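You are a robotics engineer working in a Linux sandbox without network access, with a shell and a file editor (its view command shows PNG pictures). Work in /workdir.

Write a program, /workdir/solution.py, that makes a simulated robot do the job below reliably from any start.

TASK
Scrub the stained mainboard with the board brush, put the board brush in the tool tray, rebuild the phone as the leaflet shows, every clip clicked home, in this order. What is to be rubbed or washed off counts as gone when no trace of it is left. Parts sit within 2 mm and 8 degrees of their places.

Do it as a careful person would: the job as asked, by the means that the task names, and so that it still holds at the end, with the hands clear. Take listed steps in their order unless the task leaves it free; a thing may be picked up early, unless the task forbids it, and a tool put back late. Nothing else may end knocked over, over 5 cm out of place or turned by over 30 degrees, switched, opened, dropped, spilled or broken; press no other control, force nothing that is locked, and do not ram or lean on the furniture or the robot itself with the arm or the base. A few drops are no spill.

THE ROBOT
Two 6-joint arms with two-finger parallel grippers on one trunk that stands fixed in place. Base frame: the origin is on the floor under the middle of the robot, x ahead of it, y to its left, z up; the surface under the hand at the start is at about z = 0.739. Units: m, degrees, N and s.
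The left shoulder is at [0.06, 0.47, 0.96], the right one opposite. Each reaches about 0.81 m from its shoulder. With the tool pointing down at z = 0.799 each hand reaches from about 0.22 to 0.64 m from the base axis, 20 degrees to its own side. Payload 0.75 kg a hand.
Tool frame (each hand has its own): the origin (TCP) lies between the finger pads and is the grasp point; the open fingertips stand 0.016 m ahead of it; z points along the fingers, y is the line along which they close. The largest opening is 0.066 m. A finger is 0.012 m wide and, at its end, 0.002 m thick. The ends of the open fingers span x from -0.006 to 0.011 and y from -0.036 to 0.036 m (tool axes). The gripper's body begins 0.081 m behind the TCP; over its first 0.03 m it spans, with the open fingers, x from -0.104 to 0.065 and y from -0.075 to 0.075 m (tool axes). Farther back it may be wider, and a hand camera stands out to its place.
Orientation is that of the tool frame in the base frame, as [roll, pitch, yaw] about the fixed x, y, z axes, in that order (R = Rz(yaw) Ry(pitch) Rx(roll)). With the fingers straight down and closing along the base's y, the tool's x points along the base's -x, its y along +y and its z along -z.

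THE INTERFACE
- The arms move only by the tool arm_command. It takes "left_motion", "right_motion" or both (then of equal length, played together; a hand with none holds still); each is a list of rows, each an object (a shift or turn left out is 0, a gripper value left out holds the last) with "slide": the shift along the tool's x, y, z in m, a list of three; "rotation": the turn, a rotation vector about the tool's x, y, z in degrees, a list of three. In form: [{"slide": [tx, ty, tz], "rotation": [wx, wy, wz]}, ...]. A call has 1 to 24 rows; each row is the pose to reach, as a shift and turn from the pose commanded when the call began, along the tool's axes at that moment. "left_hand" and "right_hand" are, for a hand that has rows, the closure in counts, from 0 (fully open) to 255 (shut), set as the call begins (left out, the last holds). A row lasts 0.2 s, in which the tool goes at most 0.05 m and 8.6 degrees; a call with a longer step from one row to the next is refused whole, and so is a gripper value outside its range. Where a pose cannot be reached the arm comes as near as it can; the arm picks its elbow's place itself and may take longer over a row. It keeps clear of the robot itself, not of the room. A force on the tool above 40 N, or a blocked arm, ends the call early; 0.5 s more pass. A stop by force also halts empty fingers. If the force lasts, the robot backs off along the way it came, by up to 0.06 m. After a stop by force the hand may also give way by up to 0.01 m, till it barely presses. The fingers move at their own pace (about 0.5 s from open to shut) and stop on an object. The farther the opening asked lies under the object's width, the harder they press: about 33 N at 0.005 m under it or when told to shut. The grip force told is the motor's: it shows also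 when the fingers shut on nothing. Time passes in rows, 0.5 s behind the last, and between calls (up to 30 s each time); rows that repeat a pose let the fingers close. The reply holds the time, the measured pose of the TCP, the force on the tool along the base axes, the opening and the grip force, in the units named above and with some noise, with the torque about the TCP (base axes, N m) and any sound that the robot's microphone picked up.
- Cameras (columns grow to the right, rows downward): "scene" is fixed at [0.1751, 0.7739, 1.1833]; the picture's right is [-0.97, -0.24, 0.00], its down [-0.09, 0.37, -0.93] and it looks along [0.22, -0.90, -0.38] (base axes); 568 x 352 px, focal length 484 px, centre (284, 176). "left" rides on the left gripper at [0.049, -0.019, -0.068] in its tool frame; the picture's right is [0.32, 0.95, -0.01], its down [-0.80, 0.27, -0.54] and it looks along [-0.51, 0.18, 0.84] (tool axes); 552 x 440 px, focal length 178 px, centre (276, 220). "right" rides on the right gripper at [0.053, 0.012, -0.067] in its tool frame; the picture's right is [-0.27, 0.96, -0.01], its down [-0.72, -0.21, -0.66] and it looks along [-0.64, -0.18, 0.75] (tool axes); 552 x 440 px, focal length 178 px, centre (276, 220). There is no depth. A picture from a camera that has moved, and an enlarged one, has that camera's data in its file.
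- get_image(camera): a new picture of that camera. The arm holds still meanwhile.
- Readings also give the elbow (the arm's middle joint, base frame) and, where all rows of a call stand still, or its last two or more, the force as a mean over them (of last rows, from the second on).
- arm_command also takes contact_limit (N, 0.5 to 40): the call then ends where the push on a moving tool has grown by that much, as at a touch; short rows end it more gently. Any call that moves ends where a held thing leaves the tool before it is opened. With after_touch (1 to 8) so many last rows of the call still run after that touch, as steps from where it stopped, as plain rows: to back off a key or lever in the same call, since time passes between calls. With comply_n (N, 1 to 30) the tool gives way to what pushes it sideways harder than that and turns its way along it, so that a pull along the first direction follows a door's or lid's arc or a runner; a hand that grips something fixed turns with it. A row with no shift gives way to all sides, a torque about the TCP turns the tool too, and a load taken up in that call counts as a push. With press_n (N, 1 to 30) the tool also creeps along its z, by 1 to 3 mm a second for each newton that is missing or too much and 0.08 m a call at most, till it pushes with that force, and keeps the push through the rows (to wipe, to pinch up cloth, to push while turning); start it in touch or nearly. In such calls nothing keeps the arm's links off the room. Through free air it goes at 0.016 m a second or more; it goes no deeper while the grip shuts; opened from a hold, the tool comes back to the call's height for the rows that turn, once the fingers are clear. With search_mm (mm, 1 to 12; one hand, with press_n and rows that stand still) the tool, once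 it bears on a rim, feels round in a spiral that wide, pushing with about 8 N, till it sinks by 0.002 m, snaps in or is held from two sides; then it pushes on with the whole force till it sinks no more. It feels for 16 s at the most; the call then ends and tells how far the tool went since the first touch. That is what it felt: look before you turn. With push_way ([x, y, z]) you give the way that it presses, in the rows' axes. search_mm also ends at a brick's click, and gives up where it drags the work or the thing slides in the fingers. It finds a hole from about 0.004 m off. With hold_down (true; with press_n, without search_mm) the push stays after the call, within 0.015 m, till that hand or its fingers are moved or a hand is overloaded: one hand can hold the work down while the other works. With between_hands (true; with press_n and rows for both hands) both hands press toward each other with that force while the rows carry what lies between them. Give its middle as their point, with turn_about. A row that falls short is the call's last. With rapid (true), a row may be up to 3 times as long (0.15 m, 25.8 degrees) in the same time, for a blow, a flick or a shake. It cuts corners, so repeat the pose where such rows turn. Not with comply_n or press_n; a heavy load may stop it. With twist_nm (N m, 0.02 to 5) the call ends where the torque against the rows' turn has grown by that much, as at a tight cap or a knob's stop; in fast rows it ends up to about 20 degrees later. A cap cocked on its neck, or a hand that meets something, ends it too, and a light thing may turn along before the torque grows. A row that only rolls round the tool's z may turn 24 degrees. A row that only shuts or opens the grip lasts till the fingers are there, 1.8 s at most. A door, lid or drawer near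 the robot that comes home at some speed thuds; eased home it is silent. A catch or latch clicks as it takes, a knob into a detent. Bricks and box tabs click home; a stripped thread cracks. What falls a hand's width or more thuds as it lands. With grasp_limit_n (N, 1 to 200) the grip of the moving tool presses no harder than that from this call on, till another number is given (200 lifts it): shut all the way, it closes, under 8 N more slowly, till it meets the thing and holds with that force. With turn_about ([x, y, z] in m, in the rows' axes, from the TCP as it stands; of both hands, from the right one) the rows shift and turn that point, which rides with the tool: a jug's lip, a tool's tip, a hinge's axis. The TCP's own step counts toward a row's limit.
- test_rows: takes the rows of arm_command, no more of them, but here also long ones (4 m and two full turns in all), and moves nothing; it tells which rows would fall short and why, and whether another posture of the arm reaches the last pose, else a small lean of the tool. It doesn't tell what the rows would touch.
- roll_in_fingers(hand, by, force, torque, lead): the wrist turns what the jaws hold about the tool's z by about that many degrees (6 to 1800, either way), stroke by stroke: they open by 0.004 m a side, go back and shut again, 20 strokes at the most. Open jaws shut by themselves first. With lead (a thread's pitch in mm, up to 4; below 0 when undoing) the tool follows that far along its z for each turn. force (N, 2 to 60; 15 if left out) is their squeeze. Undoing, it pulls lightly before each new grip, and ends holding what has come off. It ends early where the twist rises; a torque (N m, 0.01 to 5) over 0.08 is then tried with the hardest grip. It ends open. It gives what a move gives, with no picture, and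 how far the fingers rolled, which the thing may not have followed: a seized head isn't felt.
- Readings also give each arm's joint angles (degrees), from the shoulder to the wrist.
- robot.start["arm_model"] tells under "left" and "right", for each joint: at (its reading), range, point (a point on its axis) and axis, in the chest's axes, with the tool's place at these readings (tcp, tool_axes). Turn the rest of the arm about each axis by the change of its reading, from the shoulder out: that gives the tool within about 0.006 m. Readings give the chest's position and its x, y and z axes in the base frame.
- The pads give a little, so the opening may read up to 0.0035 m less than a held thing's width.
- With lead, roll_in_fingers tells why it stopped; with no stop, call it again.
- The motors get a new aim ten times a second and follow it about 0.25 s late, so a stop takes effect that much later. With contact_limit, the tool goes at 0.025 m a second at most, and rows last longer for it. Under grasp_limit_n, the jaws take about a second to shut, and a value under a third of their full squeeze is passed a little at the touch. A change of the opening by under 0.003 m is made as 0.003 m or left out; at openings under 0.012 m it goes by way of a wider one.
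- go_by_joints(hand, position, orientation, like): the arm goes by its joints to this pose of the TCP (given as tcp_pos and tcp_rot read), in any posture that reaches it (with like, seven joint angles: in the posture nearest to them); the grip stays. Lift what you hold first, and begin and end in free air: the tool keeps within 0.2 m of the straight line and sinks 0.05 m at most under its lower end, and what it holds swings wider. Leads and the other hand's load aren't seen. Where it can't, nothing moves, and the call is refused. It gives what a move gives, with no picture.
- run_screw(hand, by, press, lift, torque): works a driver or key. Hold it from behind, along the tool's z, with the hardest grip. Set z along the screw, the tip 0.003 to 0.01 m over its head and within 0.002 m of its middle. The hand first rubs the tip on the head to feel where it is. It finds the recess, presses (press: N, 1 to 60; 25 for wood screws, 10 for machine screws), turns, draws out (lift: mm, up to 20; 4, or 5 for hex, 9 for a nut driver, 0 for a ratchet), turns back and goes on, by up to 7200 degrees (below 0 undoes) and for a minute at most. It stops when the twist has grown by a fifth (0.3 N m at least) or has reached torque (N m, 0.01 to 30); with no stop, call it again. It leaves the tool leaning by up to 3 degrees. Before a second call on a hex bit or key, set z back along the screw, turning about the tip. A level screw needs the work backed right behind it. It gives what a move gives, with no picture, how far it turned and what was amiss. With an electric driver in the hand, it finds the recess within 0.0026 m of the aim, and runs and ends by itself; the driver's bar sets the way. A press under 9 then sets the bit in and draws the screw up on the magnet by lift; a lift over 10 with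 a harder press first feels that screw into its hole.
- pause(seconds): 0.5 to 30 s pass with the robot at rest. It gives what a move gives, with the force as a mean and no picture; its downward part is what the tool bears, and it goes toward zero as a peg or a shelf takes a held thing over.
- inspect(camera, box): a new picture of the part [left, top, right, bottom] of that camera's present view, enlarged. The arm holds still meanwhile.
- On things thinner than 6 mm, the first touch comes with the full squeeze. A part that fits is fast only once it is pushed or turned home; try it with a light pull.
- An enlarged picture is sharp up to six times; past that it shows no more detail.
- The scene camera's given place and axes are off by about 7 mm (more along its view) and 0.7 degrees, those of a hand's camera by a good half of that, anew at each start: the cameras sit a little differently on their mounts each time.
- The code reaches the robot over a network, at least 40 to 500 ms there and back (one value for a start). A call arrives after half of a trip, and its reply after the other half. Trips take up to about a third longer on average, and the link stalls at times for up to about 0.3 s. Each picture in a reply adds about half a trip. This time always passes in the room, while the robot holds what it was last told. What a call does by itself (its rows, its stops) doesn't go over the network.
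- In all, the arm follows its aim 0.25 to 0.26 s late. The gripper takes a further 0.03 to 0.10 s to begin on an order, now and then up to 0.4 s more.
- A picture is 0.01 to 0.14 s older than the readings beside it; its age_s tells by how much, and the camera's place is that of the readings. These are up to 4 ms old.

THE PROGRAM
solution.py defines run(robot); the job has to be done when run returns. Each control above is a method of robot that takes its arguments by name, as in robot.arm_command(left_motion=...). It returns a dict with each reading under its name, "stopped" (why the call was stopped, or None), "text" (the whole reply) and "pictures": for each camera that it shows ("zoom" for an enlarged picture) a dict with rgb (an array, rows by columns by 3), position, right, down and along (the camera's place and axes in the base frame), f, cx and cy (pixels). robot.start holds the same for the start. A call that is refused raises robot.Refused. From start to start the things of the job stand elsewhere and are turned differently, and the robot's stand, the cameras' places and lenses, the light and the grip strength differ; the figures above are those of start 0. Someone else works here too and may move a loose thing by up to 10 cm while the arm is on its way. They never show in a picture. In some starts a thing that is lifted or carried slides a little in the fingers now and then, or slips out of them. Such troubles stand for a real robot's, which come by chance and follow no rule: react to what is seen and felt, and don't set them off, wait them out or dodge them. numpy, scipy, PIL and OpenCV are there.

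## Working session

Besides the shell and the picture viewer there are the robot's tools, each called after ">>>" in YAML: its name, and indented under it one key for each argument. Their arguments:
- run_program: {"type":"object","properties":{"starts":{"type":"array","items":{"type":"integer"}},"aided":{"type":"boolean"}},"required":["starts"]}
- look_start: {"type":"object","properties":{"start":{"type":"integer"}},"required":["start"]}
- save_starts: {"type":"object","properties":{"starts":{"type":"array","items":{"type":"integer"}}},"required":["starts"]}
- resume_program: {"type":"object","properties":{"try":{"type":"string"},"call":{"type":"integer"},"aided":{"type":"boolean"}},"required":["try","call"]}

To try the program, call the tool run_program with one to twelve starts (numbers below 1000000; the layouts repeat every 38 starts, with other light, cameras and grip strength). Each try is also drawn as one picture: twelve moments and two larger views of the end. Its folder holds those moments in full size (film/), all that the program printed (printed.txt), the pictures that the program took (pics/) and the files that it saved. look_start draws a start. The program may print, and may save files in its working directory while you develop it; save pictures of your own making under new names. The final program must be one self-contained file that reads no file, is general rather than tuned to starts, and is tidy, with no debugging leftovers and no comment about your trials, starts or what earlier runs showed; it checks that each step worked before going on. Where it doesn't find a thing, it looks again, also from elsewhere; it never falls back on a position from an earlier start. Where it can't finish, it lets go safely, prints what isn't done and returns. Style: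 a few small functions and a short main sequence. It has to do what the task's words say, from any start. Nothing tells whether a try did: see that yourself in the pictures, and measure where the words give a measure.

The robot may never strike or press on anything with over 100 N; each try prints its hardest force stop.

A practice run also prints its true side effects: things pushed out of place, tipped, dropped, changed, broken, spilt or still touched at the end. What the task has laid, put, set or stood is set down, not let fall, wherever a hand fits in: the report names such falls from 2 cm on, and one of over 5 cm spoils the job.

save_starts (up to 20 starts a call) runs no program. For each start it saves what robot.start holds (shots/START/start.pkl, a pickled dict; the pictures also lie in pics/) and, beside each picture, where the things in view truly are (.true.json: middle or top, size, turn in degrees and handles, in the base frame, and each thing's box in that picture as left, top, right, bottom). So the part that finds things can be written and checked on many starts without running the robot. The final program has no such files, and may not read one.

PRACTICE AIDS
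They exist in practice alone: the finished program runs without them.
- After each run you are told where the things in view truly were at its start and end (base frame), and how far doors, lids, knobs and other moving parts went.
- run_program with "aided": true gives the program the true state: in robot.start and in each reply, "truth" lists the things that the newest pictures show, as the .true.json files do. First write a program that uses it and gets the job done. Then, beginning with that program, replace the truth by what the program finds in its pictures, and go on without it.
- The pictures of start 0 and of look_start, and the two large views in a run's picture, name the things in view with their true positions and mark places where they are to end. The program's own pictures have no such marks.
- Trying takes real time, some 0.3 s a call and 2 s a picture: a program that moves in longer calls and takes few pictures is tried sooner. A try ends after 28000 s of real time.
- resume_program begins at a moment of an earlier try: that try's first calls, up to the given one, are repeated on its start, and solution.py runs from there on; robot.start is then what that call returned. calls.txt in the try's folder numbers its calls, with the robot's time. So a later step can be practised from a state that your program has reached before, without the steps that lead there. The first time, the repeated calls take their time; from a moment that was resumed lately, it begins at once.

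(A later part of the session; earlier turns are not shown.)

View /workdir/v/a.png

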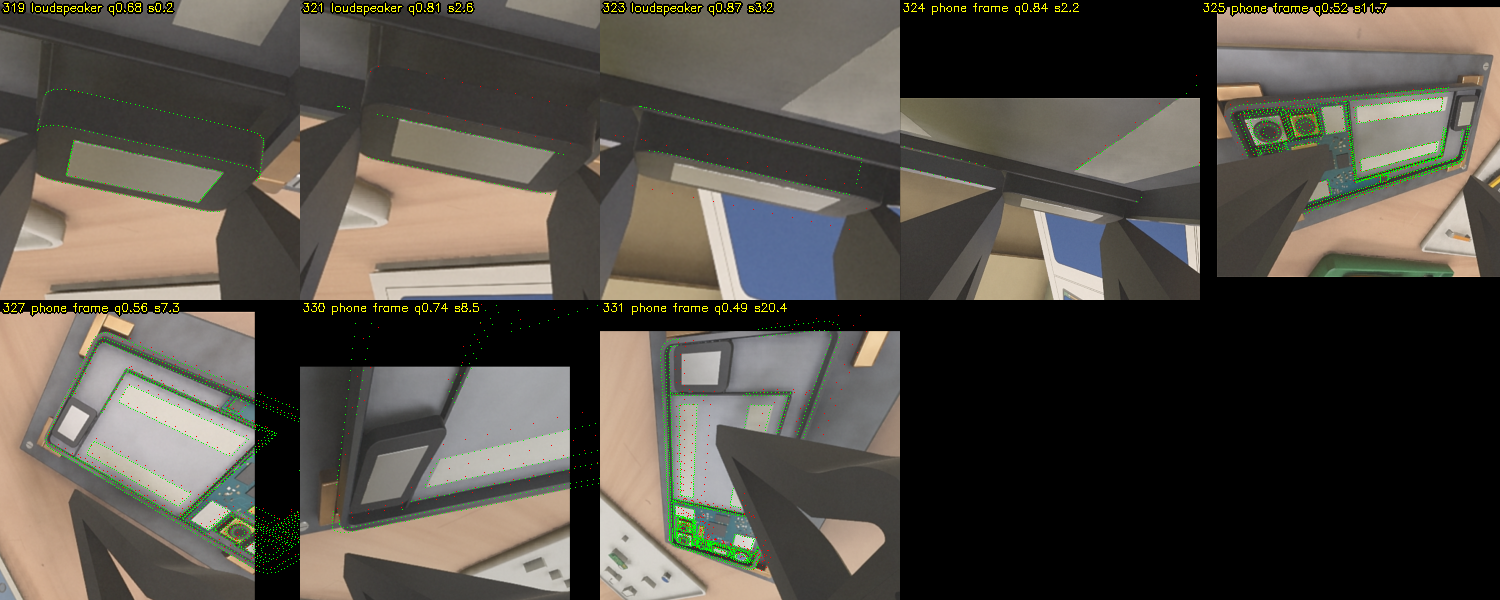

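```bash
cd /workdir; cat > t68.py <<'E'
import re,glob,numpy as np,sys
np.set_printoptions(precision=1,suppress=True)
for d in sorted(glob.glob('runs/04[03]_*')):
    last=''
    for l in open(d+'/log.txt'):
        m=re.match(r'\[(\d+) \d+s\]\s+fit \d+ pic \d+ . (.*) held q (\S+) s (\S+) \[(.*?)\]',l)
        if m and 'brush' not in m[2]:
            v=np.array(m[5].split(),float)
            if 'SHUT' not in last and (abs(v[:3]).max()>1 or abs(v[3:]).max()>3): print(d[5:].replace('start',''),m[1],m[2][:8],m[3],' '.join('%.1f'%x for x in v),last.split()[2])
        if 'load' not in l: last=l
E
python3 t68.py; python3 t30.py 043 "" bad | cut -c1-150; python3 t30.py 040 "" bad | cut -c1-150
```

```text
040_112 42 fingers 0.95 0.6 4.9 -2.1 -0.1 -0.1 0.1 fit
040_112 75 fingers 0.90 2.5 -4.9 0.7 0.2 -0.2 -0.2 cal
040_112 387 selfie c 0.52 0.1 -1.2 -1.7 -0.0 -0.0 0.0 rose
040_112 411 selfie c 0.74 0.1 -2.0 -1.3 -10.1 0.0 0.7 steer
040_112 433 selfie c 0.58 0.1 -0.6 -1.2 1.4 -0.3 0.1 steer
040_112 448 selfie c 0.63 0.1 -1.0 -1.7 1.1 -0.2 -0.0 steer
040_112 453 selfie c 0.69 0.0 -1.2 -1.9 0.9 -0.1 0.0 steer
040_112 522 coin mot 0.69 1.5 -1.4 1.8 -0.2 -1.1 0.1 rose
040_112 534 coin mot 0.68 -0.4 0.3 1.4 -0.1 -0.0 -0.1 fit
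040_112 548 coin mot 0.68 -0.2 0.2 1.1 -0.3 -0.3 0.0 steer
040_112 661 earpiece 0.83 0.9 0.1 1.3 -0.0 0.9 0.0 fit
040_112 773 wide cam 0.43 1.0 -2.8 -2.6 -2.8 -14.9 -6.0 rose
040_112 785 wide cam 0.42 -0.3 -0.5 -0.8 -0.1 3.1 -2.2 fit
040_112 796 wide cam 0.51 0.8 9.8 12.7 12.7 2.2 -1.4 steer
040_112 839 wide cam 0.58 -0.1 7.6 2.2 15.6 1.5 0.3 steer
040_112 881 wide cam 0.58 -1.1 9.0 -2.5 34.5 4.9 -2.9 steer
040_112 1016 wide cam 0.44 -1.1 -0.1 -3.0 0.1 0.4 -0.0 steer
040_112 1110 main cam 0.42 -1.9 -0.0 -3.2 0.1 0.3 0.4 rose
040_112 1122 main cam 0.67 -1.5 -0.2 -1.6 -0.8 6.8 1.6 fit
040_112 1132 main cam 0.62 -0.3 -0.0 -1.7 -0.1 -1.3 0.4 steer
040_112 1169 main cam 0.61 -0.8 0.0 -2.2 0.3 -0.2 0.3 steer
040_112 1175 main cam 0.62 -0.8 0.1 -1.7 0.4 -0.0 0.2 steer
040_112 1536 charging 0.58 0.1 -1.3 1.5 0.3 -0.1 0.1 steer
040_112 1647 flat bat 0.88 -0.3 -0.0 -1.1 -0.0 0.0 0.0 rose
040_112 1660 flat bat 0.86 -0.8 0.0 -1.3 0.1 -0.6 -0.1 fit
040_112 1701 flat bat 0.84 -0.4 -0.1 -1.2 -0.1 -0.1 0.1 steer
040_112 1805 link rib 0.83 -1.4 0.1 1.3 -0.2 0.4 -0.0 fit
040_112 1817 link rib 0.86 -1.3 0.1 1.1 -0.0 0.0 -0.0 steer
040_112 1823 link rib 0.88 -1.4 0.1 1.2 -0.1 0.1 -0.0 steer
040_112 2158 fingerpr 0.65 -0.7 0.6 1.5 -0.4 -0.2 -0.1 steer
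040_112 2165 fingerpr 0.63 -0.5 0.4 1.3 -0.3 -0.2 -0.0 steer
040_76 16 fingers 0.96 -2.0 -1.5 7.5 -0.0 0.1 0.1 fit
040_76 49 fingers 0.95 -2.7 -0.9 0.5 -0.2 -0.1 0.1 cal
040_76 367 selfie c 0.64 0.3 -1.3 -1.3 0.1 -0.0 0.1 rose
040_76 379 selfie c 0.57 0.3 -1.3 -1.4 0.1 -0.0 0.0 fit
040_76 392 selfie c 0.58 0.2 -1.6 -1.1 0.4 -0.1 -0.0 steer
040_76 476 coin mot 0.51 1.6 -0.4 -1.3 0.4 0.0 0.1 rose
040_76 488 coin mot 0.57 1.2 -0.3 -1.0 0.5 0.3 0.1 fit
040_76 724 wide cam 0.62 0.8 -0.1 1.1 0.1 -0.1 -0.1 fit
040_76 750 wide cam 0.61 0.8 -0.2 1.1 0.0 -0.1 -0.1 steer
040_76 765 wide cam 0.64 0.8 -0.2 1.1 -0.0 -0.0 -0.1 steer
040_76 2160 back cov 0.90 0.1 -0.1 -1.1 -0.2 -0.1 -0.2 rose
040_76 2215 back cov 0.78 -0.0 -0.1 1.1 -0.2 -0.7 -0.0 steer
040_76 2547 back cov 0.77 2.4 1.0 2.1 0.7 -2.5 0.9 rose
040_77 16 fingers 0.78 -2.6 2.4 -2.1 -0.0 -0.0 -0.1 fit
040_77 49 fingers 0.95 1.4 0.0 2.0 0.0 0.0 0.1 cal
040_77 359 selfie c 0.59 -2.0 -0.5 -2.1 -0.0 -0.1 0.0 rose
040_77 750 coin mot 0.54 1.2 -0.8 -1.5 0.6 0.4 0.1 rose
040_77 862 earpiece 0.72 -1.4 -0.3 -1.4 -0.3 -0.3 0.2 rose
040_77 874 earpiece 0.68 -1.3 -0.3 -1.4 -0.3 0.1 0.2 fit
040_77 1002 wide cam 0.65 -0.2 1.3 0.9 0.2 -0.1 -0.0 rose
040_77 1014 wide cam 0.58 -0.2 1.0 0.8 -0.2 -0.0 0.1 fit
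040_77 1112 main cam 0.64 -0.1 -0.2 -1.3 -0.1 -0.3 0.1 rose
040_77 1246 stained  0.76 -0.2 -0.9 -1.4 -3.8 0.2 0.0 fit
040_77 1283 stained  0.75 0.0 0.1 0.8 3.3 -0.3 -0.1 steer
040_77 2208 fingerpr 0.64 -0.6 1.1 0.9 0.2 0.2 -0.1 steer
040_77 2315 fingerpr 0.65 -1.1 -1.2 1.3 -0.5 0.5 0.0 rose
040_77 2591 back cov 0.80 -0.9 0.1 1.7 0.0 -1.5 0.3 steer
040_77 2672 back cov 0.82 -0.3 -1.2 0.8 -0.2 -0.3 -0.7 steer
040_77 2745 back cov 0.79 0.1 -1.7 0.2 0.2 -0.2 -1.4 steer
040_79 16 fingers 0.84 3.6 -0.4 2.8 0.2 0.0 -0.2 fit
040_79 49 fingers 0.93 3.8 2.2 1.9 -0.1 -0.2 0.1 cal
040_79 705 selfie c 0.66 -0.2 -1.5 -0.4 0.3 -0.0 0.1 rose
040_79 717 selfie c 0.76 -0.1 -1.2 -0.6 -0.1 -0.1 -0.0 fit
040_79 739 selfie c 0.64 -0.2 -1.9 -0.9 0.0 0.0 0.0 steer
040_79 1112 wide cam 0.83 0.8 -0.4 1.7 0.3 0.9 -0.1 rose
040_79 2531 board sh 0.74 0.1 -1.1 0.4 1.1 -0.4 -0.2 rose
040_79 2587 board sh 0.74 0.1 -1.4 0.5 1.0 -0.4 -0.2 rose
040_79 2599 board sh 0.86 0.2 -1.2 0.6 0.0 0.0 -0.1 fit
040_79 2913 fingerpr 0.63 1.4 1.2 1.0 -0.1 -0.3 0.1 rose
040_79 2925 fingerpr 0.72 1.5 1.2 1.1 -0.1 -0.1 0.1 fit
040_79 2933 fingerpr 0.76 1.4 1.2 1.1 4.0 -5.5 0.5 steer
040_79 2949 fingerpr 0.72 2.2 1.7 1.1 -0.2 0.6 0.2 steer
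040_79 3059 back cov 0.82 -0.1 -1.1 5.2 1.0 -5.3 -0.4 rose
040_80 16 fingers 0.88 3.2 6.0 -4.3 0.1 0.1 -0.4 fit
040_80 49 fingers 0.79 1.6 -0.9 -3.2 0.1 -0.0 -0.3 cal
040_80 417 selfie c 0.69 0.1 -1.2 -1.0 0.1 -0.3 -0.0 rose
040_80 429 selfie c 0.65 0.1 -1.2 -1.0 0.1 -0.2 0.1 fit
040_80 454 selfie c 0.66 0.2 -1.5 -1.2 -0.0 -0.1 0.1 steer
040_80 837 wide cam 0.92 -0.2 -0.6 0.5 -5.6 2.6 -0.6 rose
040_80 994 main cam 0.79 0.1 -1.3 0.8 -0.5 -0.0 0.3 rose
040_80 1020 main cam 0.76 0.1 -1.1 0.7 0.1 -0.0 0.1 steer
040_80 1631 flat bat 0.73 -1.2 0.2 -0.8 0.1 0.1 0.1 rose
040_80 1643 flat bat 0.67 -1.2 0.1 -1.0 0.0 0.3 -0.2 fit
040_80 1683 flat bat 0.72 -1.0 0.2 -0.8 0.0 -0.1 -0.0 steer
040_80 1836 link rib 0.76 -1.3 0.2 1.1 -0.2 0.0 0.1 rose
040_80 1848 link rib 0.71 -1.7 0.2 1.3 -0.3 0.2 -0.1 fit
040_80 1859 link rib 0.74 -1.8 0.3 1.4 -0.4 0.3 -0.1 steer
040_80 2112 board sh 0.77 0.1 0.1 1.4 0.9 0.2 -0.6 steer
040_80 2178 board sh 0.82 0.0 0.1 1.1 -0.2 -0.2 0.2 steer
040_80 2223 board sh 0.69 0.1 2.1 0.7 0.4 0.8 -0.5 fit
040_80 2348 fingerpr 0.55 0.5 -1.3 -1.0 1.4 0.5 0.0 steer
040_80 3741 camera b 0.88 0.1 -2.6 2.2 -1.1 -0.6 0.5 rose
040_81 16 fingers 0.88 2.5 0.4 2.6 0.1 0.2 -0.1 fit
040_81 49 fingers 0.95 -7.8 4.3 4.1 -0.1 0.1 0.0 cal
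040_81 355 selfie c 0.75 -2.3 -0.5 -1.7 -0.1 -0.2 0.0 rose
040_81 367 selfie c 0.83 4.1 0.7 3.9 0.1 -31.9 0.1 fit
040_81 385 selfie c 0.90 2.5 -4.8 2.8 0.1 -0.5 -1.1 steer
040_81 427 selfie c 0.84 2.6 -3.4 0.8 -2.7 0.1 -0.1 steer
040_81 441 selfie c 0.57 6.4 -5.7 -0.3 2.5 -1.0 -0.5 steer
040_81 454 selfie c 0.52 -2.1 -1.8 0.4 -0.9 0.1 -0.3 steer
040_81 623 selfie c 0.57 -2.1 -0.4 -1.8 -0.1 -0.2 -0.0 rose
040_81 635 selfie c 0.58 -4.6 -0.8 -3.6 -0.1 0.1 0.1 fit
040_81 651 selfie c 0.66 -4.1 -0.8 -3.4 0.0 -0.2 0.2 steer
040_81 799 coin mot 0.60 -2.3 0.2 -6.5 1.6 10.2 0.7 rose
040_81 813 coin mot 0.55 -0.1 -0.0 -4.3 -0.5 0.2 0.3 fit
040_81 1348 earpiece 0.92 -0.6 2.1 3.5 0.1 -7.3 0.2 fit
040_81 1372 earpiece 0.95 21.1 2.3 13.3 0.1 -55.0 -0.2 steer
040_81 1893 wide cam 0.79 4.2 -0.2 -0.2 1.2 0.2 1.2 rose
040_81 2203 main cam 0.63 0.1 -0.0 0.1 6.6 0.0 0.3 fit
040_81 2240 main cam 0.74 0.3 -1.7 -0.9 0.0 -0.0 -0.1 steer
040_81 2256 main cam 0.73 0.2 -1.2 -0.6 0.0 0.1 -0.1 steer
040_81 2857 flat bat 0.82 1.3 0.1 -0.5 0.1 0.1 0.3 rose
040_81 2869 flat bat 0.71 1.3 0.3 -0.6 -0.1 0.1 -0.2 fit
040_81 2881 flat bat 0.64 1.1 0.1 -0.5 -0.1 0.1 -0.1 steer
040_81 2918 flat bat 0.64 1.1 0.2 -0.3 -0.1 -0.0 -0.1 steer
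040_81 3524 link rib 0.76 -0.4 0.2 1.0 -0.2 0.7 0.0 steer
040_81 3665 board sh 0.57 -0.1 -0.4 1.2 2.2 0.3 -0.6 fit
040_81 3913 board sh 0.67 -0.1 -0.5 1.2 0.8 0.5 -0.3 steer
040_81 4018 fingerpr 0.70 -3.1 0.3 1.6 -0.0 -0.4 0.0 rose
040_81 4030 fingerpr 0.72 -0.2 -0.3 1.0 0.8 2.2 -0.0 fit
040_81 4372 back cov 0.83 -0.6 -0.2 2.6 0.4 -2.5 0.0 fit
040_81 4475 back cov 0.80 0.2 0.8 1.2 2.4 -1.1 0.7 steer
040_81 4546 back cov 0.80 -0.4 -0.2 1.6 2.1 -1.4 -0.0 steer
040_81 4594 camera b 0.87 0.3 1.1 0.9 0.1 -0.1 0.1 rose
040_81 4622 camera b 0.74 0.3 1.0 0.8 0.0 -0.1 -0.1 steer
040_81 4930 camera b 0.87 0.0 -3.9 0.4 0.0 -0.4 0.4 rose
040_86 16 fingers 0.78 -6.5 1.2 2.4 0.1 -0.1 -0.2 fit
040_86 49 fingers 0.95 4.0 -1.6 2.9 -0.2 0.2 0.3 cal
040_86 372 selfie c 0.69 0.4 -2.0 -2.1 0.0 -0.1 0.0 rose
040_86 463 selfie c 0.66 0.2 -0.2 1.1 0.0 -0.2 0.5 rose
040_86 477 selfie c 0.79 -0.5 -0.1 1.9 1.4 8.0 0.7 fit
040_86 494 selfie c 0.83 -0.0 -0.1 1.2 0.6 -0.4 0.1 steer
040_86 1172 wide cam 0.76 0.7 5.2 5.5 25.4 -0.4 0.2 steer
040_86 1215 wide cam 0.74 1.0 7.5 -3.2 6.2 -1.0 1.0 steer
040_86 1229 wide cam 0.62 -0.1 -7.1 2.5 -1.5 -1.8 0.5 steer
040_86 1243 wide cam 0.51 11.0 20.7 -2.0 -1.9 1.9 3.4 steer
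040_86 1268 wide cam 0.65 2.1 1.0 3.4 -0.7 -6.9 -1.0 steer
040_86 1526 wide cam 0.66 -1.0 -0.8 -1.4 -0.3 12.2 -0.5 rose
040_86 1613 wide cam 0.84 -0.7 -0.1 1.3 -3.6 5.7 -0.4 rose
040_86 1641 wide cam 0.83 -0.0 0.1 1.1 0.5 0.3 0.1 steer
040_86 2038 loudspea 0.63 -0.0 0.1 -1.2 -0.6 0.6 -0.2 fit
040_86 2343 flat bat 0.86 0.3 -0.2 -1.3 0.3 -0.4 0.1 rose
040_86 2356 flat bat 0.81 0.4 -0.3 -1.2 -0.6 0.1 -0.2 fit
040_86 2538 board sh 0.69 -0.3 -1.1 1.1 -0.2 -0.0 0.0 rose
040_86 2550 board sh 0.80 -0.4 -1.5 1.3 -0.2 0.1 -0.1 fit
040_86 2592 board sh 0.83 -0.3 -2.3 0.5 -3.3 -0.3 0.0 steer
040_86 2691 fingerpr 0.59 -1.1 0.7 1.3 0.1 0.3 -0.0 rose
040_86 2716 fingerpr 0.74 -1.5 0.9 2.6 2.9 2.3 -0.3 steer
040_86 2727 fingerpr 0.62 -1.5 0.9 1.6 -0.1 0.1 -0.2 steer
040_86 2736 fingerpr 0.67 -1.1 0.7 1.1 -0.1 -0.0 -0.1 steer
040_86 2970 camera b 0.97 0.2 0.1 1.2 -0.0 0.1 0.0 rose
040_86 2983 camera b 0.81 0.2 0.1 1.4 -0.0 -0.2 0.0 fit
040_86 3007 camera b 0.86 0.2 0.1 1.3 -0.1 -0.1 0.0 steer
040_86 3023 camera b 0.80 0.2 0.1 1.4 -0.3 -0.1 -0.0 steer
040_87 16 fingers 0.90 -5.5 1.8 -4.5 -0.2 -0.2 0.3 fit
040_87 49 fingers 0.97 -2.0 -0.8 5.9 0.0 0.1 0.0 cal
040_87 708 selfie c 0.73 3.7 0.3 0.2 -0.0 -0.6 0.1 rose
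040_87 720 selfie c 0.75 1.3 0.2 -1.4 0.2 -0.5 -0.1 fit
040_87 840 coin mot 0.58 1.0 -0.8 -1.2 0.4 0.4 0.0 rose
040_87 871 coin mot 0.52 0.9 -0.7 -1.1 0.2 0.2 0.0 steer
040_87 971 earpiece 0.87 1.3 0.1 1.6 0.4 -0.1 -0.4 fit
040_87 984 earpiece 0.72 0.8 0.1 1.1 0.2 0.7 -0.1 steer
040_87 2054 board sh 0.73 0.3 0.1 1.9 -0.2 -0.4 0.1 rose
040_87 2067 board sh 0.93 0.3 0.1 2.2 0.2 0.1 0.0 fit
040_87 2089 board sh 0.92 0.3 0.1 2.1 0.1 0.0 0.0 steer
040_87 2096 board sh 0.92 0.3 0.1 1.9 0.0 -0.0 0.0 steer
040_87 2106 board sh 0.92 0.3 0.1 1.8 0.1 0.1 -0.0 steer
040_87 2221 fingerpr 0.60 -2.0 2.9 2.8 -1.0 -0.3 0.1 steer
040_87 2349 back cov 0.83 0.1 0.2 -1.5 0.1 1.5 0.3 rose
040_87 2449 back cov 0.84 -0.7 -0.1 1.2 0.1 -0.7 0.0 steer
040_87 2458 back cov 0.85 -1.6 0.2 0.8 -0.1 -0.3 0.4 steer
040_87 2486 back cov 0.86 -2.2 0.7 2.0 0.0 -1.4 0.9 steer
040_87 2565 back cov 0.84 -0.3 -0.3 1.0 0.1 -0.8 -0.3 steer
040_87 2581 back cov 0.86 -0.8 -0.7 1.0 0.1 -0.7 -0.6 steer
040_89 16 fingers 0.91 3.2 2.8 -4.2 0.1 -0.1 -0.3 fit
040_89 53 fingers 0.84 -0.7 -0.1 -1.3 -0.3 -0.2 0.4 cal
040_89 701 selfie c 0.60 -0.2 -1.4 -1.3 0.2 -0.1 -0.1 rose
040_89 713 selfie c 0.58 -0.3 -1.7 -1.5 -0.0 0.1 -0.1 fit
040_89 722 selfie c 0.67 -0.1 -2.5 -1.3 7.9 -1.2 -0.8 steer
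040_89 739 selfie c 0.66 -0.3 -1.9 -1.3 -0.5 0.3 0.1 steer
040_89 753 selfie c 0.56 -0.1 -1.7 -1.0 0.2 -0.1 0.1 steer
040_89 761 selfie c 0.64 -0.3 -2.4 -1.6 0.5 0.1 0.1 steer
040_89 772 selfie c 0.64 -0.3 -2.1 -1.5 0.5 -0.0 -0.0 steer
040_89 1020 coin mot 0.51 -0.1 1.0 -1.0 -0.1 -0.0 -0.0 rose
040_89 1032 coin mot 0.60 -0.1 1.2 -1.3 -0.3 -0.1 -0.0 fit
040_89 1061 coin mot 0.56 -0.1 0.8 -0.9 -9.8 -1.5 0.2 steer
040_89 1103 coin mot 0.56 -0.1 1.3 -0.9 -0.6 -0.4 0.1 steer
040_89 1127 coin mot 0.48 -0.1 1.1 -0.8 -0.2 -0.2 0.1 steer
040_89 1130 coin mot 0.56 -0.2 1.4 -1.0 -0.2 -0.2 0.1 steer
040_89 1140 coin mot 0.73 4.0 -5.6 5.7 -29.8 -9.1 0.1 steer
040_89 1358 earpiece 0.75 1.1 -0.1 1.0 -0.1 -0.0 -0.0 fit
040_89 1618 wide cam 0.61 1.7 -0.1 1.4 1.2 -0.3 -1.2 rose
040_89 2029 stained  0.63 0.1 -1.3 0.6 -0.1 0.2 0.1 fit
040_89 2683 link rib 0.87 -0.6 0.1 1.2 -0.1 -0.2 0.0 rose
040_89 2695 link rib 0.91 -0.7 0.1 1.2 -0.2 0.1 -0.0 fit
040_89 2715 link rib 0.90 -0.6 0.1 1.2 -0.2 0.1 -0.1 steer
040_89 2729 link rib 0.93 -0.5 0.1 1.1 -0.1 0.1 0.0 steer
040_89 2819 board sh 0.79 0.2 1.0 1.4 -0.1 -0.1 -0.0 rose
040_89 2831 board sh 0.77 0.1 0.7 1.0 -0.0 0.3 0.0 fit
040_89 2868 board sh 0.82 0.1 0.8 1.1 0.4 0.0 -0.0 steer
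040_89 2990 fingerpr 0.93 0.2 0.0 1.8 0.0 0.0 -0.0 rose
040_89 3002 fingerpr 0.95 0.2 -0.0 1.7 0.0 0.0 -0.0 fit
040_89 3015 fingerpr 0.91 0.2 0.1 1.6 -0.1 0.1 0.0 steer
040_89 3024 fingerpr 0.94 0.2 0.0 1.6 -0.1 0.1 0.0 steer
040_89 3114 back cov 0.86 0.5 -0.4 1.3 0.2 0.1 -0.0 rose
040_89 3126 back cov 0.85 0.2 -0.2 1.0 -0.0 0.0 0.0 fit
040_90 16 fingers 0.97 -2.0 -0.8 -0.6 0.1 0.0 -0.1 fit
040_90 50 fingers 0.95 5.6 -5.1 -4.9 0.2 0.1 -0.2 cal
040_90 364 selfie c 0.69 0.4 -2.5 -1.9 0.4 -0.0 -0.0 rose
040_90 376 selfie c 0.69 0.4 -2.5 -1.9 0.2 0.1 0.2 fit
040_90 393 selfie c 0.74 -0.9 6.3 4.7 31.5 -0.2 0.4 steer
040_90 436 selfie c 0.81 -1.1 7.7 4.3 -0.5 -0.2 0.5 steer
040_90 471 selfie c 0.58 -0.1 1.5 7.8 -6.0 3.5 -0.0 steer
040_90 491 selfie c 0.78 1.6 12.7 -6.5 4.4 -1.6 -3.4 steer
040_90 511 selfie c 0.79 -1.5 8.4 0.6 0.4 0.8 -1.0 steer
040_90 649 selfie c 0.64 -0.1 1.1 -0.6 -0.2 -0.1 -0.0 fit
040_90 655 selfie c 0.61 0.2 -1.7 0.8 0.2 -0.4 -0.0 steer
040_90 722 coin mot 0.52 1.1 -0.8 -1.1 0.3 0.2 0.1 rose
040_90 908 earpiece 0.72 1.4 0.4 2.5 3.6 -22.4 -0.4 steer
040_90 951 earpiece 0.90 -1.7 -0.3 -0.6 -2.2 21.0 0.2 steer
040_90 987 earpiece 0.79 0.1 -0.6 -2.4 -3.1 -0.4 0.1 steer
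040_90 1030 earpiece 0.79 -0.0 -0.3 -1.8 -1.7 -0.3 0.1 steer
040_90 1056 earpiece 0.75 -0.0 -0.1 -1.5 -1.0 -0.3 0.0 steer
040_90 1132 wide cam 0.70 -1.4 0.2 1.0 -1.0 -0.6 -0.9 rose
040_90 1270 main cam 0.69 0.1 -0.1 -1.1 -0.1 0.1 -0.0 rose
040_90 1301 main cam 0.77 0.1 -0.1 -1.0 -0.1 0.3 -0.0 steer
040_90 1444 stained  0.68 -0.1 -0.5 -0.2 -3.7 0.0 0.2 steer
040_90 1615 loudspea 0.88 0.3 -2.9 1.4 0.6 0.0 0.1 rose
040_90 2074 flat bat 0.81 -1.5 0.2 -0.9 0.1 0.1 0.1 rose
040_90 2086 flat bat 0.73 -1.2 0.2 -0.8 -0.1 -0.1 -0.1 fit
040_90 2124 flat bat 0.73 -1.2 0.2 -0.5 -0.0 0.4 -0.0 steer
040_90 2502 fingerpr 0.84 0.7 1.6 1.0 -0.5 -0.2 0.1 fit
040_90 2506 fingerpr 0.80 0.2 0.5 0.4 6.2 -3.7 0.2 steer
040_90 2694 back cov 0.75 -0.3 -1.5 0.3 0.6 0.1 -1.0 steer
040_90 2896 back cov 0.69 0.8 1.4 2.5 -2.2 1.8 -0.7 rose
040_90 2926 back cov 0.66 -1.1 -0.1 1.0 0.2 -0.8 -0.0 steer
040_90 3266 camera b 0.86 -0.1 1.0 -2.5 -0.9 -0.6 -0.0 rose
040_90 3312 camera b 0.86 -0.1 1.2 -2.5 -0.8 -0.6 0.2 rose
040_90 3401 camera b 0.87 -0.1 1.1 -2.8 -1.0 -0.3 -0.5 rose
040_96 16 fingers 0.91 -0.5 1.8 2.0 -0.1 0.1 -0.0 fit
040_96 49 fingers 0.95 2.7 -0.4 -2.8 0.1 0.2 -0.1 cal
040_96 419 selfie c 0.53 0.2 -1.4 -2.0 0.1 -0.0 0.1 rose
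040_96 431 selfie c 0.59 0.2 -1.4 -2.0 -0.2 -0.0 0.0 fit
040_96 451 selfie c 0.71 -1.2 4.7 6.6 50.0 0.2 0.1 steer
040_96 494 selfie c 0.56 -0.2 0.8 1.4 0.2 0.6 -0.0 steer
040_96 537 selfie c 0.74 -1.2 10.3 -0.8 -4.5 1.7 -0.0 steer
040_96 556 selfie c 0.66 -0.6 5.9 0.7 -0.7 -0.1 -0.0 steer
040_96 569 selfie c 0.50 -0.5 5.5 0.9 0.7 0.0 0.0 steer
040_96 771 selfie c 0.42 4.1 0.9 2.2 11.8 8.7 -1.0 rose
040_96 783 selfie c 0.64 0.7 -5.7 3.0 0.6 13.1 0.5 fit
040_96 809 selfie c 0.61 -6.6 -4.8 15.4 -10.8 -16.8 -1.5 steer
040_96 830 selfie c 0.45 0.7 -1.8 5.6 -2.5 -0.3 -0.2 steer
040_96 841 selfie c 0.55 -1.6 -8.1 20.3 5.9 -1.8 0.2 steer
040_96 874 selfie c 0.62 0.8 -3.1 2.2 6.7 0.6 0.0 steer
040_96 977 selfie c 0.52 -1.1 -0.2 -1.5 -0.1 -0.1 0.1 rose
040_96 989 selfie c 0.49 5.1 0.5 9.5 1.4 -4.8 0.0 fit
040_96 1007 selfie c 0.32 -8.3 -1.3 -10.2 -0.5 -2.1 -0.6 steer
< truncated lines 259-365 >
...21.5 0.1 steer
043_164 1267 coin mot 0.52 -1.0 1.2 -1.0 0.0 -0.3 0.1 rose
043_164 1696 wide cam 0.71 -0.8 -1.1 0.5 0.1 0.1 0.1 rose
043_164 1709 wide cam 0.67 -1.3 -1.7 0.6 -0.1 0.1 -0.1 fit
043_164 2171 loudspea 0.66 0.1 0.5 -2.1 2.0 0.4 -0.1 fit
043_164 2348 charging 0.52 -0.1 -1.2 0.8 0.3 -0.1 -0.0 steer
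043_164 2424 flat bat 0.74 -1.1 0.0 -0.1 0.0 0.2 -0.2 rose
043_164 2436 flat bat 0.84 -0.5 0.4 1.5 -0.5 -4.2 2.5 fit
043_164 2776 board sh 0.67 -0.1 -1.3 0.2 1.0 0.1 0.5 fit
043_164 2788 board sh 0.63 -0.1 -0.2 1.1 0.3 0.6 -0.4 steer
043_164 2788 board sh 0.66 -0.1 -0.2 1.2 0.4 0.8 -0.6 fit
043_164 3323 back cov 0.71 -0.7 1.1 1.7 0.8 -0.5 0.0 rose
043_164 3323 back cov 0.72 -0.7 0.8 1.9 0.9 -0.6 -0.0 fit
043_167 16 fingers 0.93 1.1 -2.1 6.3 0.5 -0.1 -0.4 fit
043_167 48 fingers 0.81 -3.6 4.1 1.7 0.1 -0.1 -0.1 cal
043_167 565 selfie c 0.77 -1.4 -0.4 -1.0 -0.0 0.0 -0.1 rose
043_167 577 selfie c 0.61 -1.1 -0.3 -0.8 -0.0 0.1 0.1 fit
043_167 586 selfie c 0.55 2.8 0.8 1.8 -0.1 0.1 -0.1 steer
043_167 740 coin mot 0.51 1.5 -0.7 -1.5 0.4 0.5 -0.0 rose
043_167 752 coin mot 0.51 1.1 -0.6 -1.1 0.2 0.2 0.0 fit
043_167 877 earpiece 0.59 -0.5 1.5 1.2 -0.4 0.2 -0.2 fit
043_167 1265 stained  0.69 0.1 -1.0 0.8 -0.1 0.0 0.0 fit
043_167 1925 link rib 0.96 -0.8 0.5 1.7 1.7 0.3 -0.1 steer
043_167 2209 board sh 0.75 0.1 1.1 0.8 1.5 -0.1 0.3 fit
043_167 2209 board sh 0.80 0.1 1.2 0.8 1.7 0.2 0.3 fit
043_167 2312 fingerpr 0.66 -2.2 0.5 1.9 0.3 0.5 -0.0 rose
043_167 2324 fingerpr 0.69 -1.9 0.5 1.4 5.0 6.3 -0.1 fit
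043_167 2334 fingerpr 0.55 -2.8 0.7 1.8 -1.6 -2.8 0.0 steer
043_167 2457 back cov 0.88 0.6 -0.3 1.2 0.2 -0.6 0.0 rose
043_167 2470 back cov 0.74 0.8 -0.2 1.2 0.3 -0.3 0.1 fit
043_167 2587 camera b 0.87 -0.2 -0.3 1.9 0.0 -0.0 0.0 rose
043_167 2600 camera b 0.75 -0.2 -0.3 1.9 -0.1 -0.1 -0.1 fit
043_167 2627 camera b 0.75 -0.1 -0.3 1.7 -0.0 0.2 -0.1 steer
043_168 19 fingers 0.93 2.0 -1.2 1.1 -0.1 0.0 0.3 fit
043_168 51 fingers 0.91 -1.6 -0.1 -5.4 -0.3 -0.1 0.2 cal
043_168 439 selfie c 0.65 -0.7 2.9 1.6 -0.0 0.0 0.1 fit
043_168 451 selfie c 0.61 -0.9 4.2 2.6 -0.0 0.0 -0.0 steer
043_168 621 coin mot 0.62 0.2 0.1 -0.2 3.1 5.9 0.0 fit
043_168 889 wide cam 0.69 0.0 -0.7 0.4 -5.4 -0.1 0.6 fit
043_168 915 wide cam 0.63 0.2 -1.0 0.3 0.4 -0.3 -0.1 steer
043_168 1834 link rib 0.85 -1.1 0.2 1.1 -0.3 0.4 -0.2 fit
043_168 1851 link rib 0.87 -1.1 0.2 1.0 -0.1 0.1 -0.1 steer
043_168 2084 board sh 0.83 -1.4 -0.1 0.3 -0.1 -1.6 -0.2 rose
043_168 2518 board sh 0.73 0.2 -1.2 0.8 -0.0 -0.1 0.1 rose
043_168 2609 fingerpr 0.56 1.6 0.8 1.2 0.2 -0.2 -0.0 rose
043_168 2669 fingerpr 0.76 -1.2 1.3 1.1 0.0 0.1 -0.0 fit
043_168 2675 fingerpr 0.66 -1.2 1.3 1.2 0.0 0.2 0.1 steer
043_168 2844 fingerpr 0.68 -1.3 -1.7 1.0 -0.5 0.0 0.1 rose
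043_168 2856 fingerpr 0.77 -1.3 -1.6 0.9 0.0 0.1 0.0 fit
043_168 2863 fingerpr 0.82 -1.1 -1.5 0.8 0.0 0.1 0.0 steer
043_168 3425 back cov 0.86 -0.6 1.0 1.4 0.3 -0.8 1.0 steer
043_168 3425 back cov 0.87 -0.6 1.1 1.4 -0.2 -0.9 1.1 fit
043_168 3445 back cov 0.86 0.2 -0.2 1.8 0.4 -0.8 -0.3 steer
043_168 3445 back cov 0.88 0.3 -0.2 1.9 0.8 -0.7 -0.3 fit
043_171 16 fingers 0.92 -1.0 1.4 3.6 -0.0 -0.1 -0.1 fit
043_171 49 fingers 0.95 -0.4 -2.2 -0.6 0.1 -0.0 -0.1 cal
043_171 1800 main cam 0.73 -0.1 1.2 0.7 0.1 -0.1 0.0 rose
043_171 2274 loudspea 0.81 5.1 2.2 4.2 -0.1 -19.5 0.1 steer
043_171 2302 loudspea 0.87 -11.5 -1.1 -4.2 -0.6 -2.5 -0.5 steer
043_171 3073 charging 0.55 -1.3 -0.1 0.4 -0.1 -0.7 -0.1 rose
043_178 16 fingers 0.76 2.8 -0.1 2.7 0.1 0.2 -0.1 fit
043_178 48 fingers 0.94 -3.9 0.3 1.4 -0.1 0.2 0.1 cal
043_178 404 selfie c 0.76 0.2 -0.1 0.1 -0.9 -4.1 -0.9 rose
043_178 416 selfie c 0.65 1.1 -0.2 -1.3 0.4 2.1 0.5 fit
043_178 594 coin mot 0.42 2.4 -2.1 -2.8 0.4 0.3 -0.1 steer
043_178 2262 fingerpr 0.62 0.8 0.4 -1.5 -0.1 0.4 -0.0 steer
043_178 2358 back cov 0.86 -0.8 0.1 -11.9 -3.5 10.5 0.6 rose
043_178 2399 back cov 0.86 -0.1 -0.3 1.1 -0.2 -0.2 -0.0 rose
043_180 16 fingers 0.81 3.8 3.7 0.6 -0.0 0.0 -0.0 fit
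043_180 48 fingers 0.90 -6.6 -1.0 8.1 -0.0 0.2 0.1 cal
043_180 439 selfie c 0.84 -8.3 1.9 3.8 2.1 -2.0 0.8 fit
043_180 466 selfie c 0.74 -5.2 6.8 2.9 26.4 1.1 -2.0 steer
043_180 507 selfie c 0.77 0.2 0.3 2.7 0.0 -0.2 -0.1 rose
043_180 520 selfie c 0.88 0.2 0.3 2.6 -0.0 -0.1 0.0 fit
043_180 529 selfie c 0.82 0.1 0.4 3.5 0.0 -0.5 -0.0 steer
043_180 636 selfie c 0.49 -1.3 0.4 -0.2 -0.0 -0.5 -0.3 rose
043_180 648 selfie c 0.59 1.4 -0.0 0.4 -0.0 0.2 -0.0 fit
043_180 655 selfie c 0.57 -1.1 0.2 -0.3 0.0 -0.2 -0.1 steer
043_180 989 wide cam 0.77 0.8 0.4 1.4 1.9 -6.7 0.1 rose
043_180 1222 main cam 0.91 0.2 0.2 1.2 0.1 -0.1 0.1 steer
043_180 1340 stained  0.64 -0.0 -1.3 0.9 -0.1 -0.1 -0.1 fit
043_180 1367 stained  0.60 0.0 -1.2 0.7 -0.1 0.2 0.1 steer
043_180 2142 board sh 0.90 -0.1 1.6 1.1 -0.4 -0.1 0.0 steer
043_180 2142 board sh 0.92 -0.1 1.6 1.0 -0.8 -0.2 -0.0 fit
043_180 2236 fingerpr 0.57 -0.6 1.1 0.9 0.0 0.1 0.1 rose
043_180 2248 fingerpr 0.65 -0.8 1.8 1.2 -0.1 0.0 0.1 fit
043_180 2258 fingerpr 0.63 0.5 -1.3 -0.5 2.1 0.5 -0.1 steer
043_180 2469 back cov 0.81 -0.3 -0.5 -3.7 -0.5 2.9 -0.5 fit
043_181 16 fingers 0.92 -2.7 -0.8 2.8 0.4 -0.0 -0.5 fit
043_181 48 fingers 0.96 2.3 -2.5 -5.7 -0.2 0.1 0.3 cal
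043_181 473 selfie c 0.74 -1.9 0.3 -0.8 0.1 0.1 0.1 rose
043_181 486 selfie c 0.73 -1.6 0.3 -0.7 0.2 0.2 0.0 fit
043_181 497 selfie c 0.71 -1.7 0.2 -0.8 -0.0 0.2 0.0 steer
043_181 657 coin mot 0.81 -4.1 0.9 3.4 9.6 8.3 0.1 fit
043_181 686 coin mot 0.78 2.8 8.8 -5.6 2.7 2.5 -0.1 steer
043_181 712 coin mot 0.57 3.7 -8.0 -1.3 0.7 0.9 0.4 steer
043_181 736 coin mot 0.68 -0.1 -1.5 -1.9 -1.4 5.6 -0.4 steer
043_181 830 earpiece 0.87 -0.3 1.7 0.9 -0.7 -0.0 0.9 rose
043_181 2992 fingerpr 0.66 -1.1 -0.9 0.8 -0.3 0.2 0.0 rose
154 773 wide 0.7 of 10.8 lean34 S feel 2.72 low 1.84 x-0.7 y0.3 mv -0.3 0.7 -0.4 L -1.6 -0.4 +0 the fingers missed the wide ca
154 1634 link ribbon 5.0 of 6.0 lean-6 D feel 0.57 low -0.13 x-1.2 y-0.6 mv 0.5 -0.4 0.1 L -0.8 -0.4 +2 left the tool; the commanded p
154 1805 shield 0.0 of 32.4 lean-1 S feel 0.58 low -0.33 x-0.6 y-1.0 mv 2.1 -1.0 0.9 L 0.0 0.0 +0 the fingers missed the board s
154 1843 shield 0.0 of 32.4 lean10 S feel  low 0.13 x2.5 y-0.7 mv -0.4 -1.7 -1.9 L 0.1 -0.4 +0 the fingers missed the board s
154 1918 shield 31.7 of 32.4 lean-14 D feel -0.14 low 0.13 x0.6 y-2.6 mv 0.3 -0.7 -0.0 L -0.6 -0.6 +2 left the tool; the commanded p
154 1960 shield 31.7 of 32.4 lean0 S feel 0.02 low -0.06 x0.6 y0.5 mv -0.3 -0.4 -0.4 L -0.4 -0.3 +3 left the tool; the commanded p
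154 2140 fingerprint sensor 0.0 of 11.6 lean3 D feel -0.33 low 0.10 x-0.2 y0.2 mv 2.3 0.6 2.1 L -1.5 -0.7 +0 the fingers missed the fingerp
154 2459 camera bezel 33.1 of 33.9 lean-1 D feel 0.11 low 0.32 x-1.1 y-0.3 mv 0.1 0.3 0.5 L -0.9 -0.5 +2 left the tool; the commanded p
158 723 earpiece 13.2 of 13.8 lean11 D feel -0.32 low 0.45 x0.6 y0.2 mv -0.0 -1.1 -0.5 L -1.5 -0.4 +5 left the tool; the commanded p
158 2130 fingerprint sensor 11.2 of 11. lean5 D feel 0.22 low 0.31 x-0.0 y0.3 mv 0.9 0.1 -0.1 L -1.1 -0.4 +2 left the tool; the commanded p
159 599 coin motor 8.8 of 9.8 lean19 D feel 0.27 low 1.03 x-0.3 y0.1 mv 0.5 0.4 1.4 L -1.4 -0.4 +47 the coin motor has swung round
159 1203 main 9.2 of 12.7 lean38 D feel -0.24 low 4.31 x-2.5 y1.6 mv 0.5 -0.6 0.5 L -1.7 0.0 +3 left the tool; the commanded p
159 2404 fingerprint sensor 0.0 of 11.6 lean28 D feel -0.27 low 0.44 x3.0 y0.2 mv -0.4 -0.1 -0.8 L -1.5 -0.7 +0 the fingers missed the fingerp
159 2620 fingerprint sensor 0.0 of 11.6 lean-39 S feel -2.08 low -0.20 x0.2 y-0.5 mv 0.8 0.5 -2.0 L -1.0 -0.5 +0 the fingers missed the fingerp
159 2675 fingerprint sensor 0.0 of 11.6 lean-40 S feel -3.47 low -0.24 x-0.0 y-0.2 mv 1.0 -0.3 -3.4 L -1.3 -0.5 +0 the fingers missed the fingerp
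159 2727 fingerprint sensor 0.0 of 11.6 lean-40 S feel -3.43 low -0.13 x0.4 y0.6 mv 1.6 0.8 -3.2 L -1.0 -0.5 +0 the fingers missed the fingerp
159 2886 fingerprint sensor 0.0 of 11.6 lean-35 S feel -2.66 low -0.04 x0.2 y0.3 mv 0.5 -0.8 -2.7 L -1.1 -0.5 +0 the fingers missed the fingerp
159 2935 fingerprint sensor 0.0 of 11.6 lean-40 S feel -3.58 low -0.19 x0.1 y0.6 mv 1.5 0.1 -3.9 L -1.3 -0.5 +0 the fingers missed the fingerp
160 2274 shield 31.5 of 32.4 lean14 D feel -0.14 low 0.31 x1.0 y0.3 mv 0.1 0.6 0.0 L -0.5 -0.3 +2 left the tool; the commanded p
161 396 selfie 7.0 of 7.8 lean16 D feel -0.41 low 0.15 x0.6 y0.3 mv 0.2 -0.5 0.1 L -1.4 -0.4 +4 the selfie camera has swung ro
161 2019 link ribbon 0.0 of 6.0 lean-4 D feel -0.73 low 1.61 x-6.2 y-2.8 mv 1.4 -1.3 1.8 L 0.0 0.0 +0 the fingers missed the link ri
164 1188 coin motor 8.6 of 9.8 lean30 D feel -0.23 low 0.85 x-0.3 y-0.4 mv 1.3 -0.5 0.5 L -1.2 -0.5 +22 the coin motor has swung round
164 2887 fingerprint sensor 0.0 of 11.6 lean40 D feel 0.87 low 0.14 x0.6 y0.0 mv 0.4 0.4 0.8 L -1.7 -0.5 +0 the fingers missed the fingerp
164 2977 fingerprint sensor 0.0 of 11.6 lean33 D feel 3.81 low 1.49 x-2.1 y1.5 mv -0.9 0.6 0.4 L -1.1 -0.0 +0 the fingers missed the fingerp
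164 3016 fingerprint sensor 10.8 of 11. lean-35 D feel 0.11 low 0.09 x-0.6 y-0.1 mv 0.0 0.1 -0.0 L -0.0 0.2 +2 left the tool; the commanded p
164 3056 fingerprint sensor 10.9 of 11. lean40 D feel -0.10 low 0.14 x0.2 y-3.0 mv 0.1 -0.2 -0.0 L -0.1 0.3 +2 left the tool; the commanded p
164 3098 fingerprint sensor 10.8 of 11. lean-36 D feel 0.22 low -0.06 x-1.0 y1.7 mv 0.2 -0.3 -0.1 L -0.1 0.0 +2 left the tool; the commanded p
167 1460 loudspeaker 25.8 of 26.6 lean5 D feel 0.13 low 0.89 x0.5 y0.3 mv 0.4 0.2 0.0 L -1.5 -0.4 +5 left the tool; the commanded p
167 1607 charging 18.9 of 19.9 lean-29 D feel -0.02 low 0.33 x-0.9 y-0.8 mv -0.5 0.9 0.5 L -1.2 -0.4 +10 left the tool; the commanded p
167 2070 shield 31.7 of 32.4 lean-20 D feel -0.67 low -0.13 x-1.4 y-1.4 mv 0.3 0.1 0.1 L -0.4 -0.3 +5 left the tool; the commanded p
167 2106 shield 31.7 of 32.4 lean19 D feel 0.32 low 0.02 x1.3 y0.7 mv -0.6 -2.1 -0.1 L -0.5 -0.3 +5 left the tool; the commanded p
168 1684 flat battery 54.1 of 55.2 lean29 D feel 0.65 low 1.68 x-0.0 y0.2 mv -0.3 0.1 -0.4 L -1.5 -0.6 +5 the flat battery does not come
168 1730 flat battery 54.2 of 55.2 lean30 D feel 0.25 low 1.86 x-1.1 y0.7 mv -1.2 0.8 -0.6 L -1.3 -0.6 +21 left the tool; the commanded p
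168 1992 shield 31.6 of 32.4 lean-19 D feel -0.24 low 0.02 x-0.7 y-0.5 mv -0.0 -1.0 -0.1 L -0.2 -0.7 +6 left the tool; the commanded p
168 2038 shield 31.8 of 32.4 lean20 S feel -0.15 low 0.02 x-0.6 y-0.0 mv -0.2 0.9 0.0 L -0.3 -0.7 +2 left the tool; the commanded p
168 2080 shield 42.2 of 42.8 lean29 D feel -0.68 low 0.07 x-0.8 y0.3 mv 0.1 -0.8 0.0 L -0.2 -0.5 +13 left the tool; the commanded p
168 2456 shield 0.0 of 32.4 lean24 D feel 0.38 low 0.94 x0.2 y0.1 mv 1.3 -0.8 1.4 L -1.7 -0.5 +0 the fingers missed the board s
168 2514 shield 31.8 of 32.4 lean25 D feel -0.99 low 0.59 x-0.7 y-0.2 mv -0.0 -0.9 0.6 L -0.6 -0.0 +5 left the tool; the commanded p
168 2560 fingerprint sensor 11.1 of 11. lean26 D feel 0.85 low -0.04 x0.3 y0.3 mv 0.3 -2.1 0.4 L -1.4 -0.3 +2 left the tool; the commanded p
168 2604 fingerprint sensor 11.1 of 11. lean25 D feel 0.28 low 0.06 x-0.9 y3.1 mv 0.8 -0.9 -0.0 L -0.5 -0.3 +6 left the tool; the commanded p
168 3034 fingerprint sensor 0.0 of 11.6 lean40 D feel 0.79 low 0.64 x0.8 y0.1 mv -0.3 -1.2 0.1 L -1.3 -1.1 +0 the fingers missed the fingerp
168 3220 fingerprint sensor 10.9 of 11. lean25 D feel -0.65 low 0.04 x1.9 y-1.0 mv 0.2 0.8 -0.0 L -0.4 -0.1 +2 left the tool; the commanded p
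171 603 coin motor 0.0 of 9.8 lean20 D feel 0.82 low 0.62 x0.8 y-0.4 mv 1.3 0.4 0.6 L -1.0 -0.4 +0 the fingers missed the coin mo
171 687 coin motor 9.0 of 9.8 lean50 S feel 1.61 low 0.24 x0.0 y-0.3 mv -0.5 0.2 0.0 L -0.4 -0.3 +2 left the tool; the commanded p
171 810 coin motor 8.4 of 9.8 lean-35 S feel 2.89 low 0.08 x-0.1 y-1.3 mv -0.3 -1.9 -0.1 L -0.4 -0.3 +6 the coin motor does not come a
171 2574 loudspeaker 21.7 of 20.0 lean39 D feel  low 1.27 x0.8 y0.8 mv 0.0 0.3 0.4 L -1.8 -0.4 +0 the fingers missed the loudspe
171 2617 loudspeaker 25.7 of 26.6 lean40 D feel  low 1.38 x-0.8 y0.2 mv 1.7 -0.6 1.4 L -1.5 -0.7 +13 the phone frame is not where i
171 2823 loudspeaker 0.3 of 26.6 lean38 D feel  low 5.82 x-2.9 y0.7 mv -2.7 1.5 -2.9 L -1.1 -0.3 +0 the fingers missed the loudspe
171 2895 loudspeaker 0.0 of 26.6 lean39 D feel  low 2.44 x-1.5 y0.2 mv 0.5 1.6 2.3 L -1.3 -0.8 +0 the fingers missed the loudspe
171 2955 loudspeaker 0.0 of 26.6 lean38 D feel  low 2.46 x-0.6 y0.6 mv -0.1 2.0 1.7 L -1.4 -0.7 +0 the fingers missed the loudspe
171 3017 loudspeaker 0.3 of 26.6 lean39 D feel  low 2.07 x-0.2 y0.2 mv 0.2 -0.8 0.1 L -1.5 -0.4 +0 the fingers missed the loudspe
171 3069 charging 34.1 of 34.9 lean40 D feel -0.48 low 0.36 x0.5 y-0.5 mv -0.5 0.3 -0.4 L -1.5 -0.6 +13 the phone frame is not where i
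171 3127 charging 18.9 of 19.9 lean24 D feel -0.55 low 0.12 x1.8 y-0.1 mv -0.0 -3.8 -0.2 L -0.3 -0.3 +13 the phone frame is not where i
171 3181 charging 18.9 of 19.9 lean25 D feel -0.12 low 0.02 x0.8 y0.9 mv 0.2 -3.9 -0.2 L -0.3 -0.3 +13 the phone frame is not where i
171 3236 charging 18.9 of 19.9 lean25 D feel -0.31 low 0.13 x1.8 y0.3 mv 0.2 -4.1 -0.3 L -0.3 -0.3 +13 the phone frame is not where i
171 3289 charging 18.9 of 19.9 lean30 D feel -0.12 low -0.05 x0.9 y0.8 mv 0.1 -2.2 -0.1 L -0.3 -0.3 +13 the phone frame is not where i
178 2008 fingerprint sensor 11.0 of 11. lean15 D feel -0.16 low 0.42 x0.1 y-0.2 mv -0.3 0.3 -0.1 L -1.5 -0.4 +2 left the tool; the commanded p
178 2050 fingerprint sensor 11.0 of 11. lean15 D feel -0.24 low -0.16 x0.7 y1.1 mv -0.9 0.3 0.2 L -1.4 -0.7 +2 left the tool; the commanded p
178 2354 back cover 48.5 of 48.8 lean5 D feel -0.95 low -1.94 x0.3 y-0.1 mv 0.0 -1.4 0.1 L -1.1 -0.3 +5 left the tool; the commanded p
180 422 selfie 6.9 of 7.8 lean26 D feel 0.09 low 0.76 x-0.3 y-0.2 mv -1.4 -0.3 -0.4 L -1.5 -0.4 +44 the selfie camera has swung ro
180 1654 charging 19.1 of 19.9 lean5 D feel 0.00 low 0.22 x-0.3 y-0.3 mv 0.1 1.4 0.0 L -0.4 -0.4 +2 left the tool; the commanded p
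180 2628 camera bezel 0.0 of 19.0 lean-36 D feel -0.10 low 0.46 x1.2 y-1.9 mv -0.9 0.3 1.3 L -1.3 -0.5 +0 the fingers missed the camera 
181 968 earpiece 0.0 of 13.8 lean40 D feel  low 0.81 x0.1 y-0.2 mv 1.2 0.2 1.1 L -1.5 -0.5 +0 the fingers missed the earpiec
181 1031 earpiece 0.0 of 13.8 lean39 S feel  low 3.91 x-0.1 y0.8 mv 3.2 1.1 6.0 L 0.0 0.0 +0 the fingers missed the earpiec
181 2496 shield 0.0 of 32.4 lean0 S feel -0.45 low 1.94 x1.2 y1.2 mv -0.5 0.6 -0.7 L -1.2 -0.4 +0 the fingers missed the board s
181 2579 shield 42.0 of 42.8 lean34 D feel -0.74 low -0.06 x-0.1 y-1.0 mv -0.3 -1.8 -0.3 L -0.4 -0.3 +18 left the tool; the commanded p
181 2730 fingerprint sensor 10.9 of 11. lean46 D feel -0.87 low 0.20 x0.1 y-0.2 mv -1.1 1.1 -1.1 L -1.3 -0.5 +2 left the tool; the commanded p
181 2910 fingerprint sensor 0.2 of 11.6 lean46 D feel -1.22 low -0.19 x1.3 y-0.9 mv 0.2 -2.1 0.0 L -0.5 -0.4 +0 the fingers missed the fingerpTraceback (most recent call last):
  File "/workdir/t30.py", line 13, in <module>
    a,b=M[ks[ks.index(n)-1]],M[n];u=spin(hand_angles(a[6])[0]*Z)[:3,:3]
             ~~~~~~~~^^^
ValueError: 240 is not in list
```

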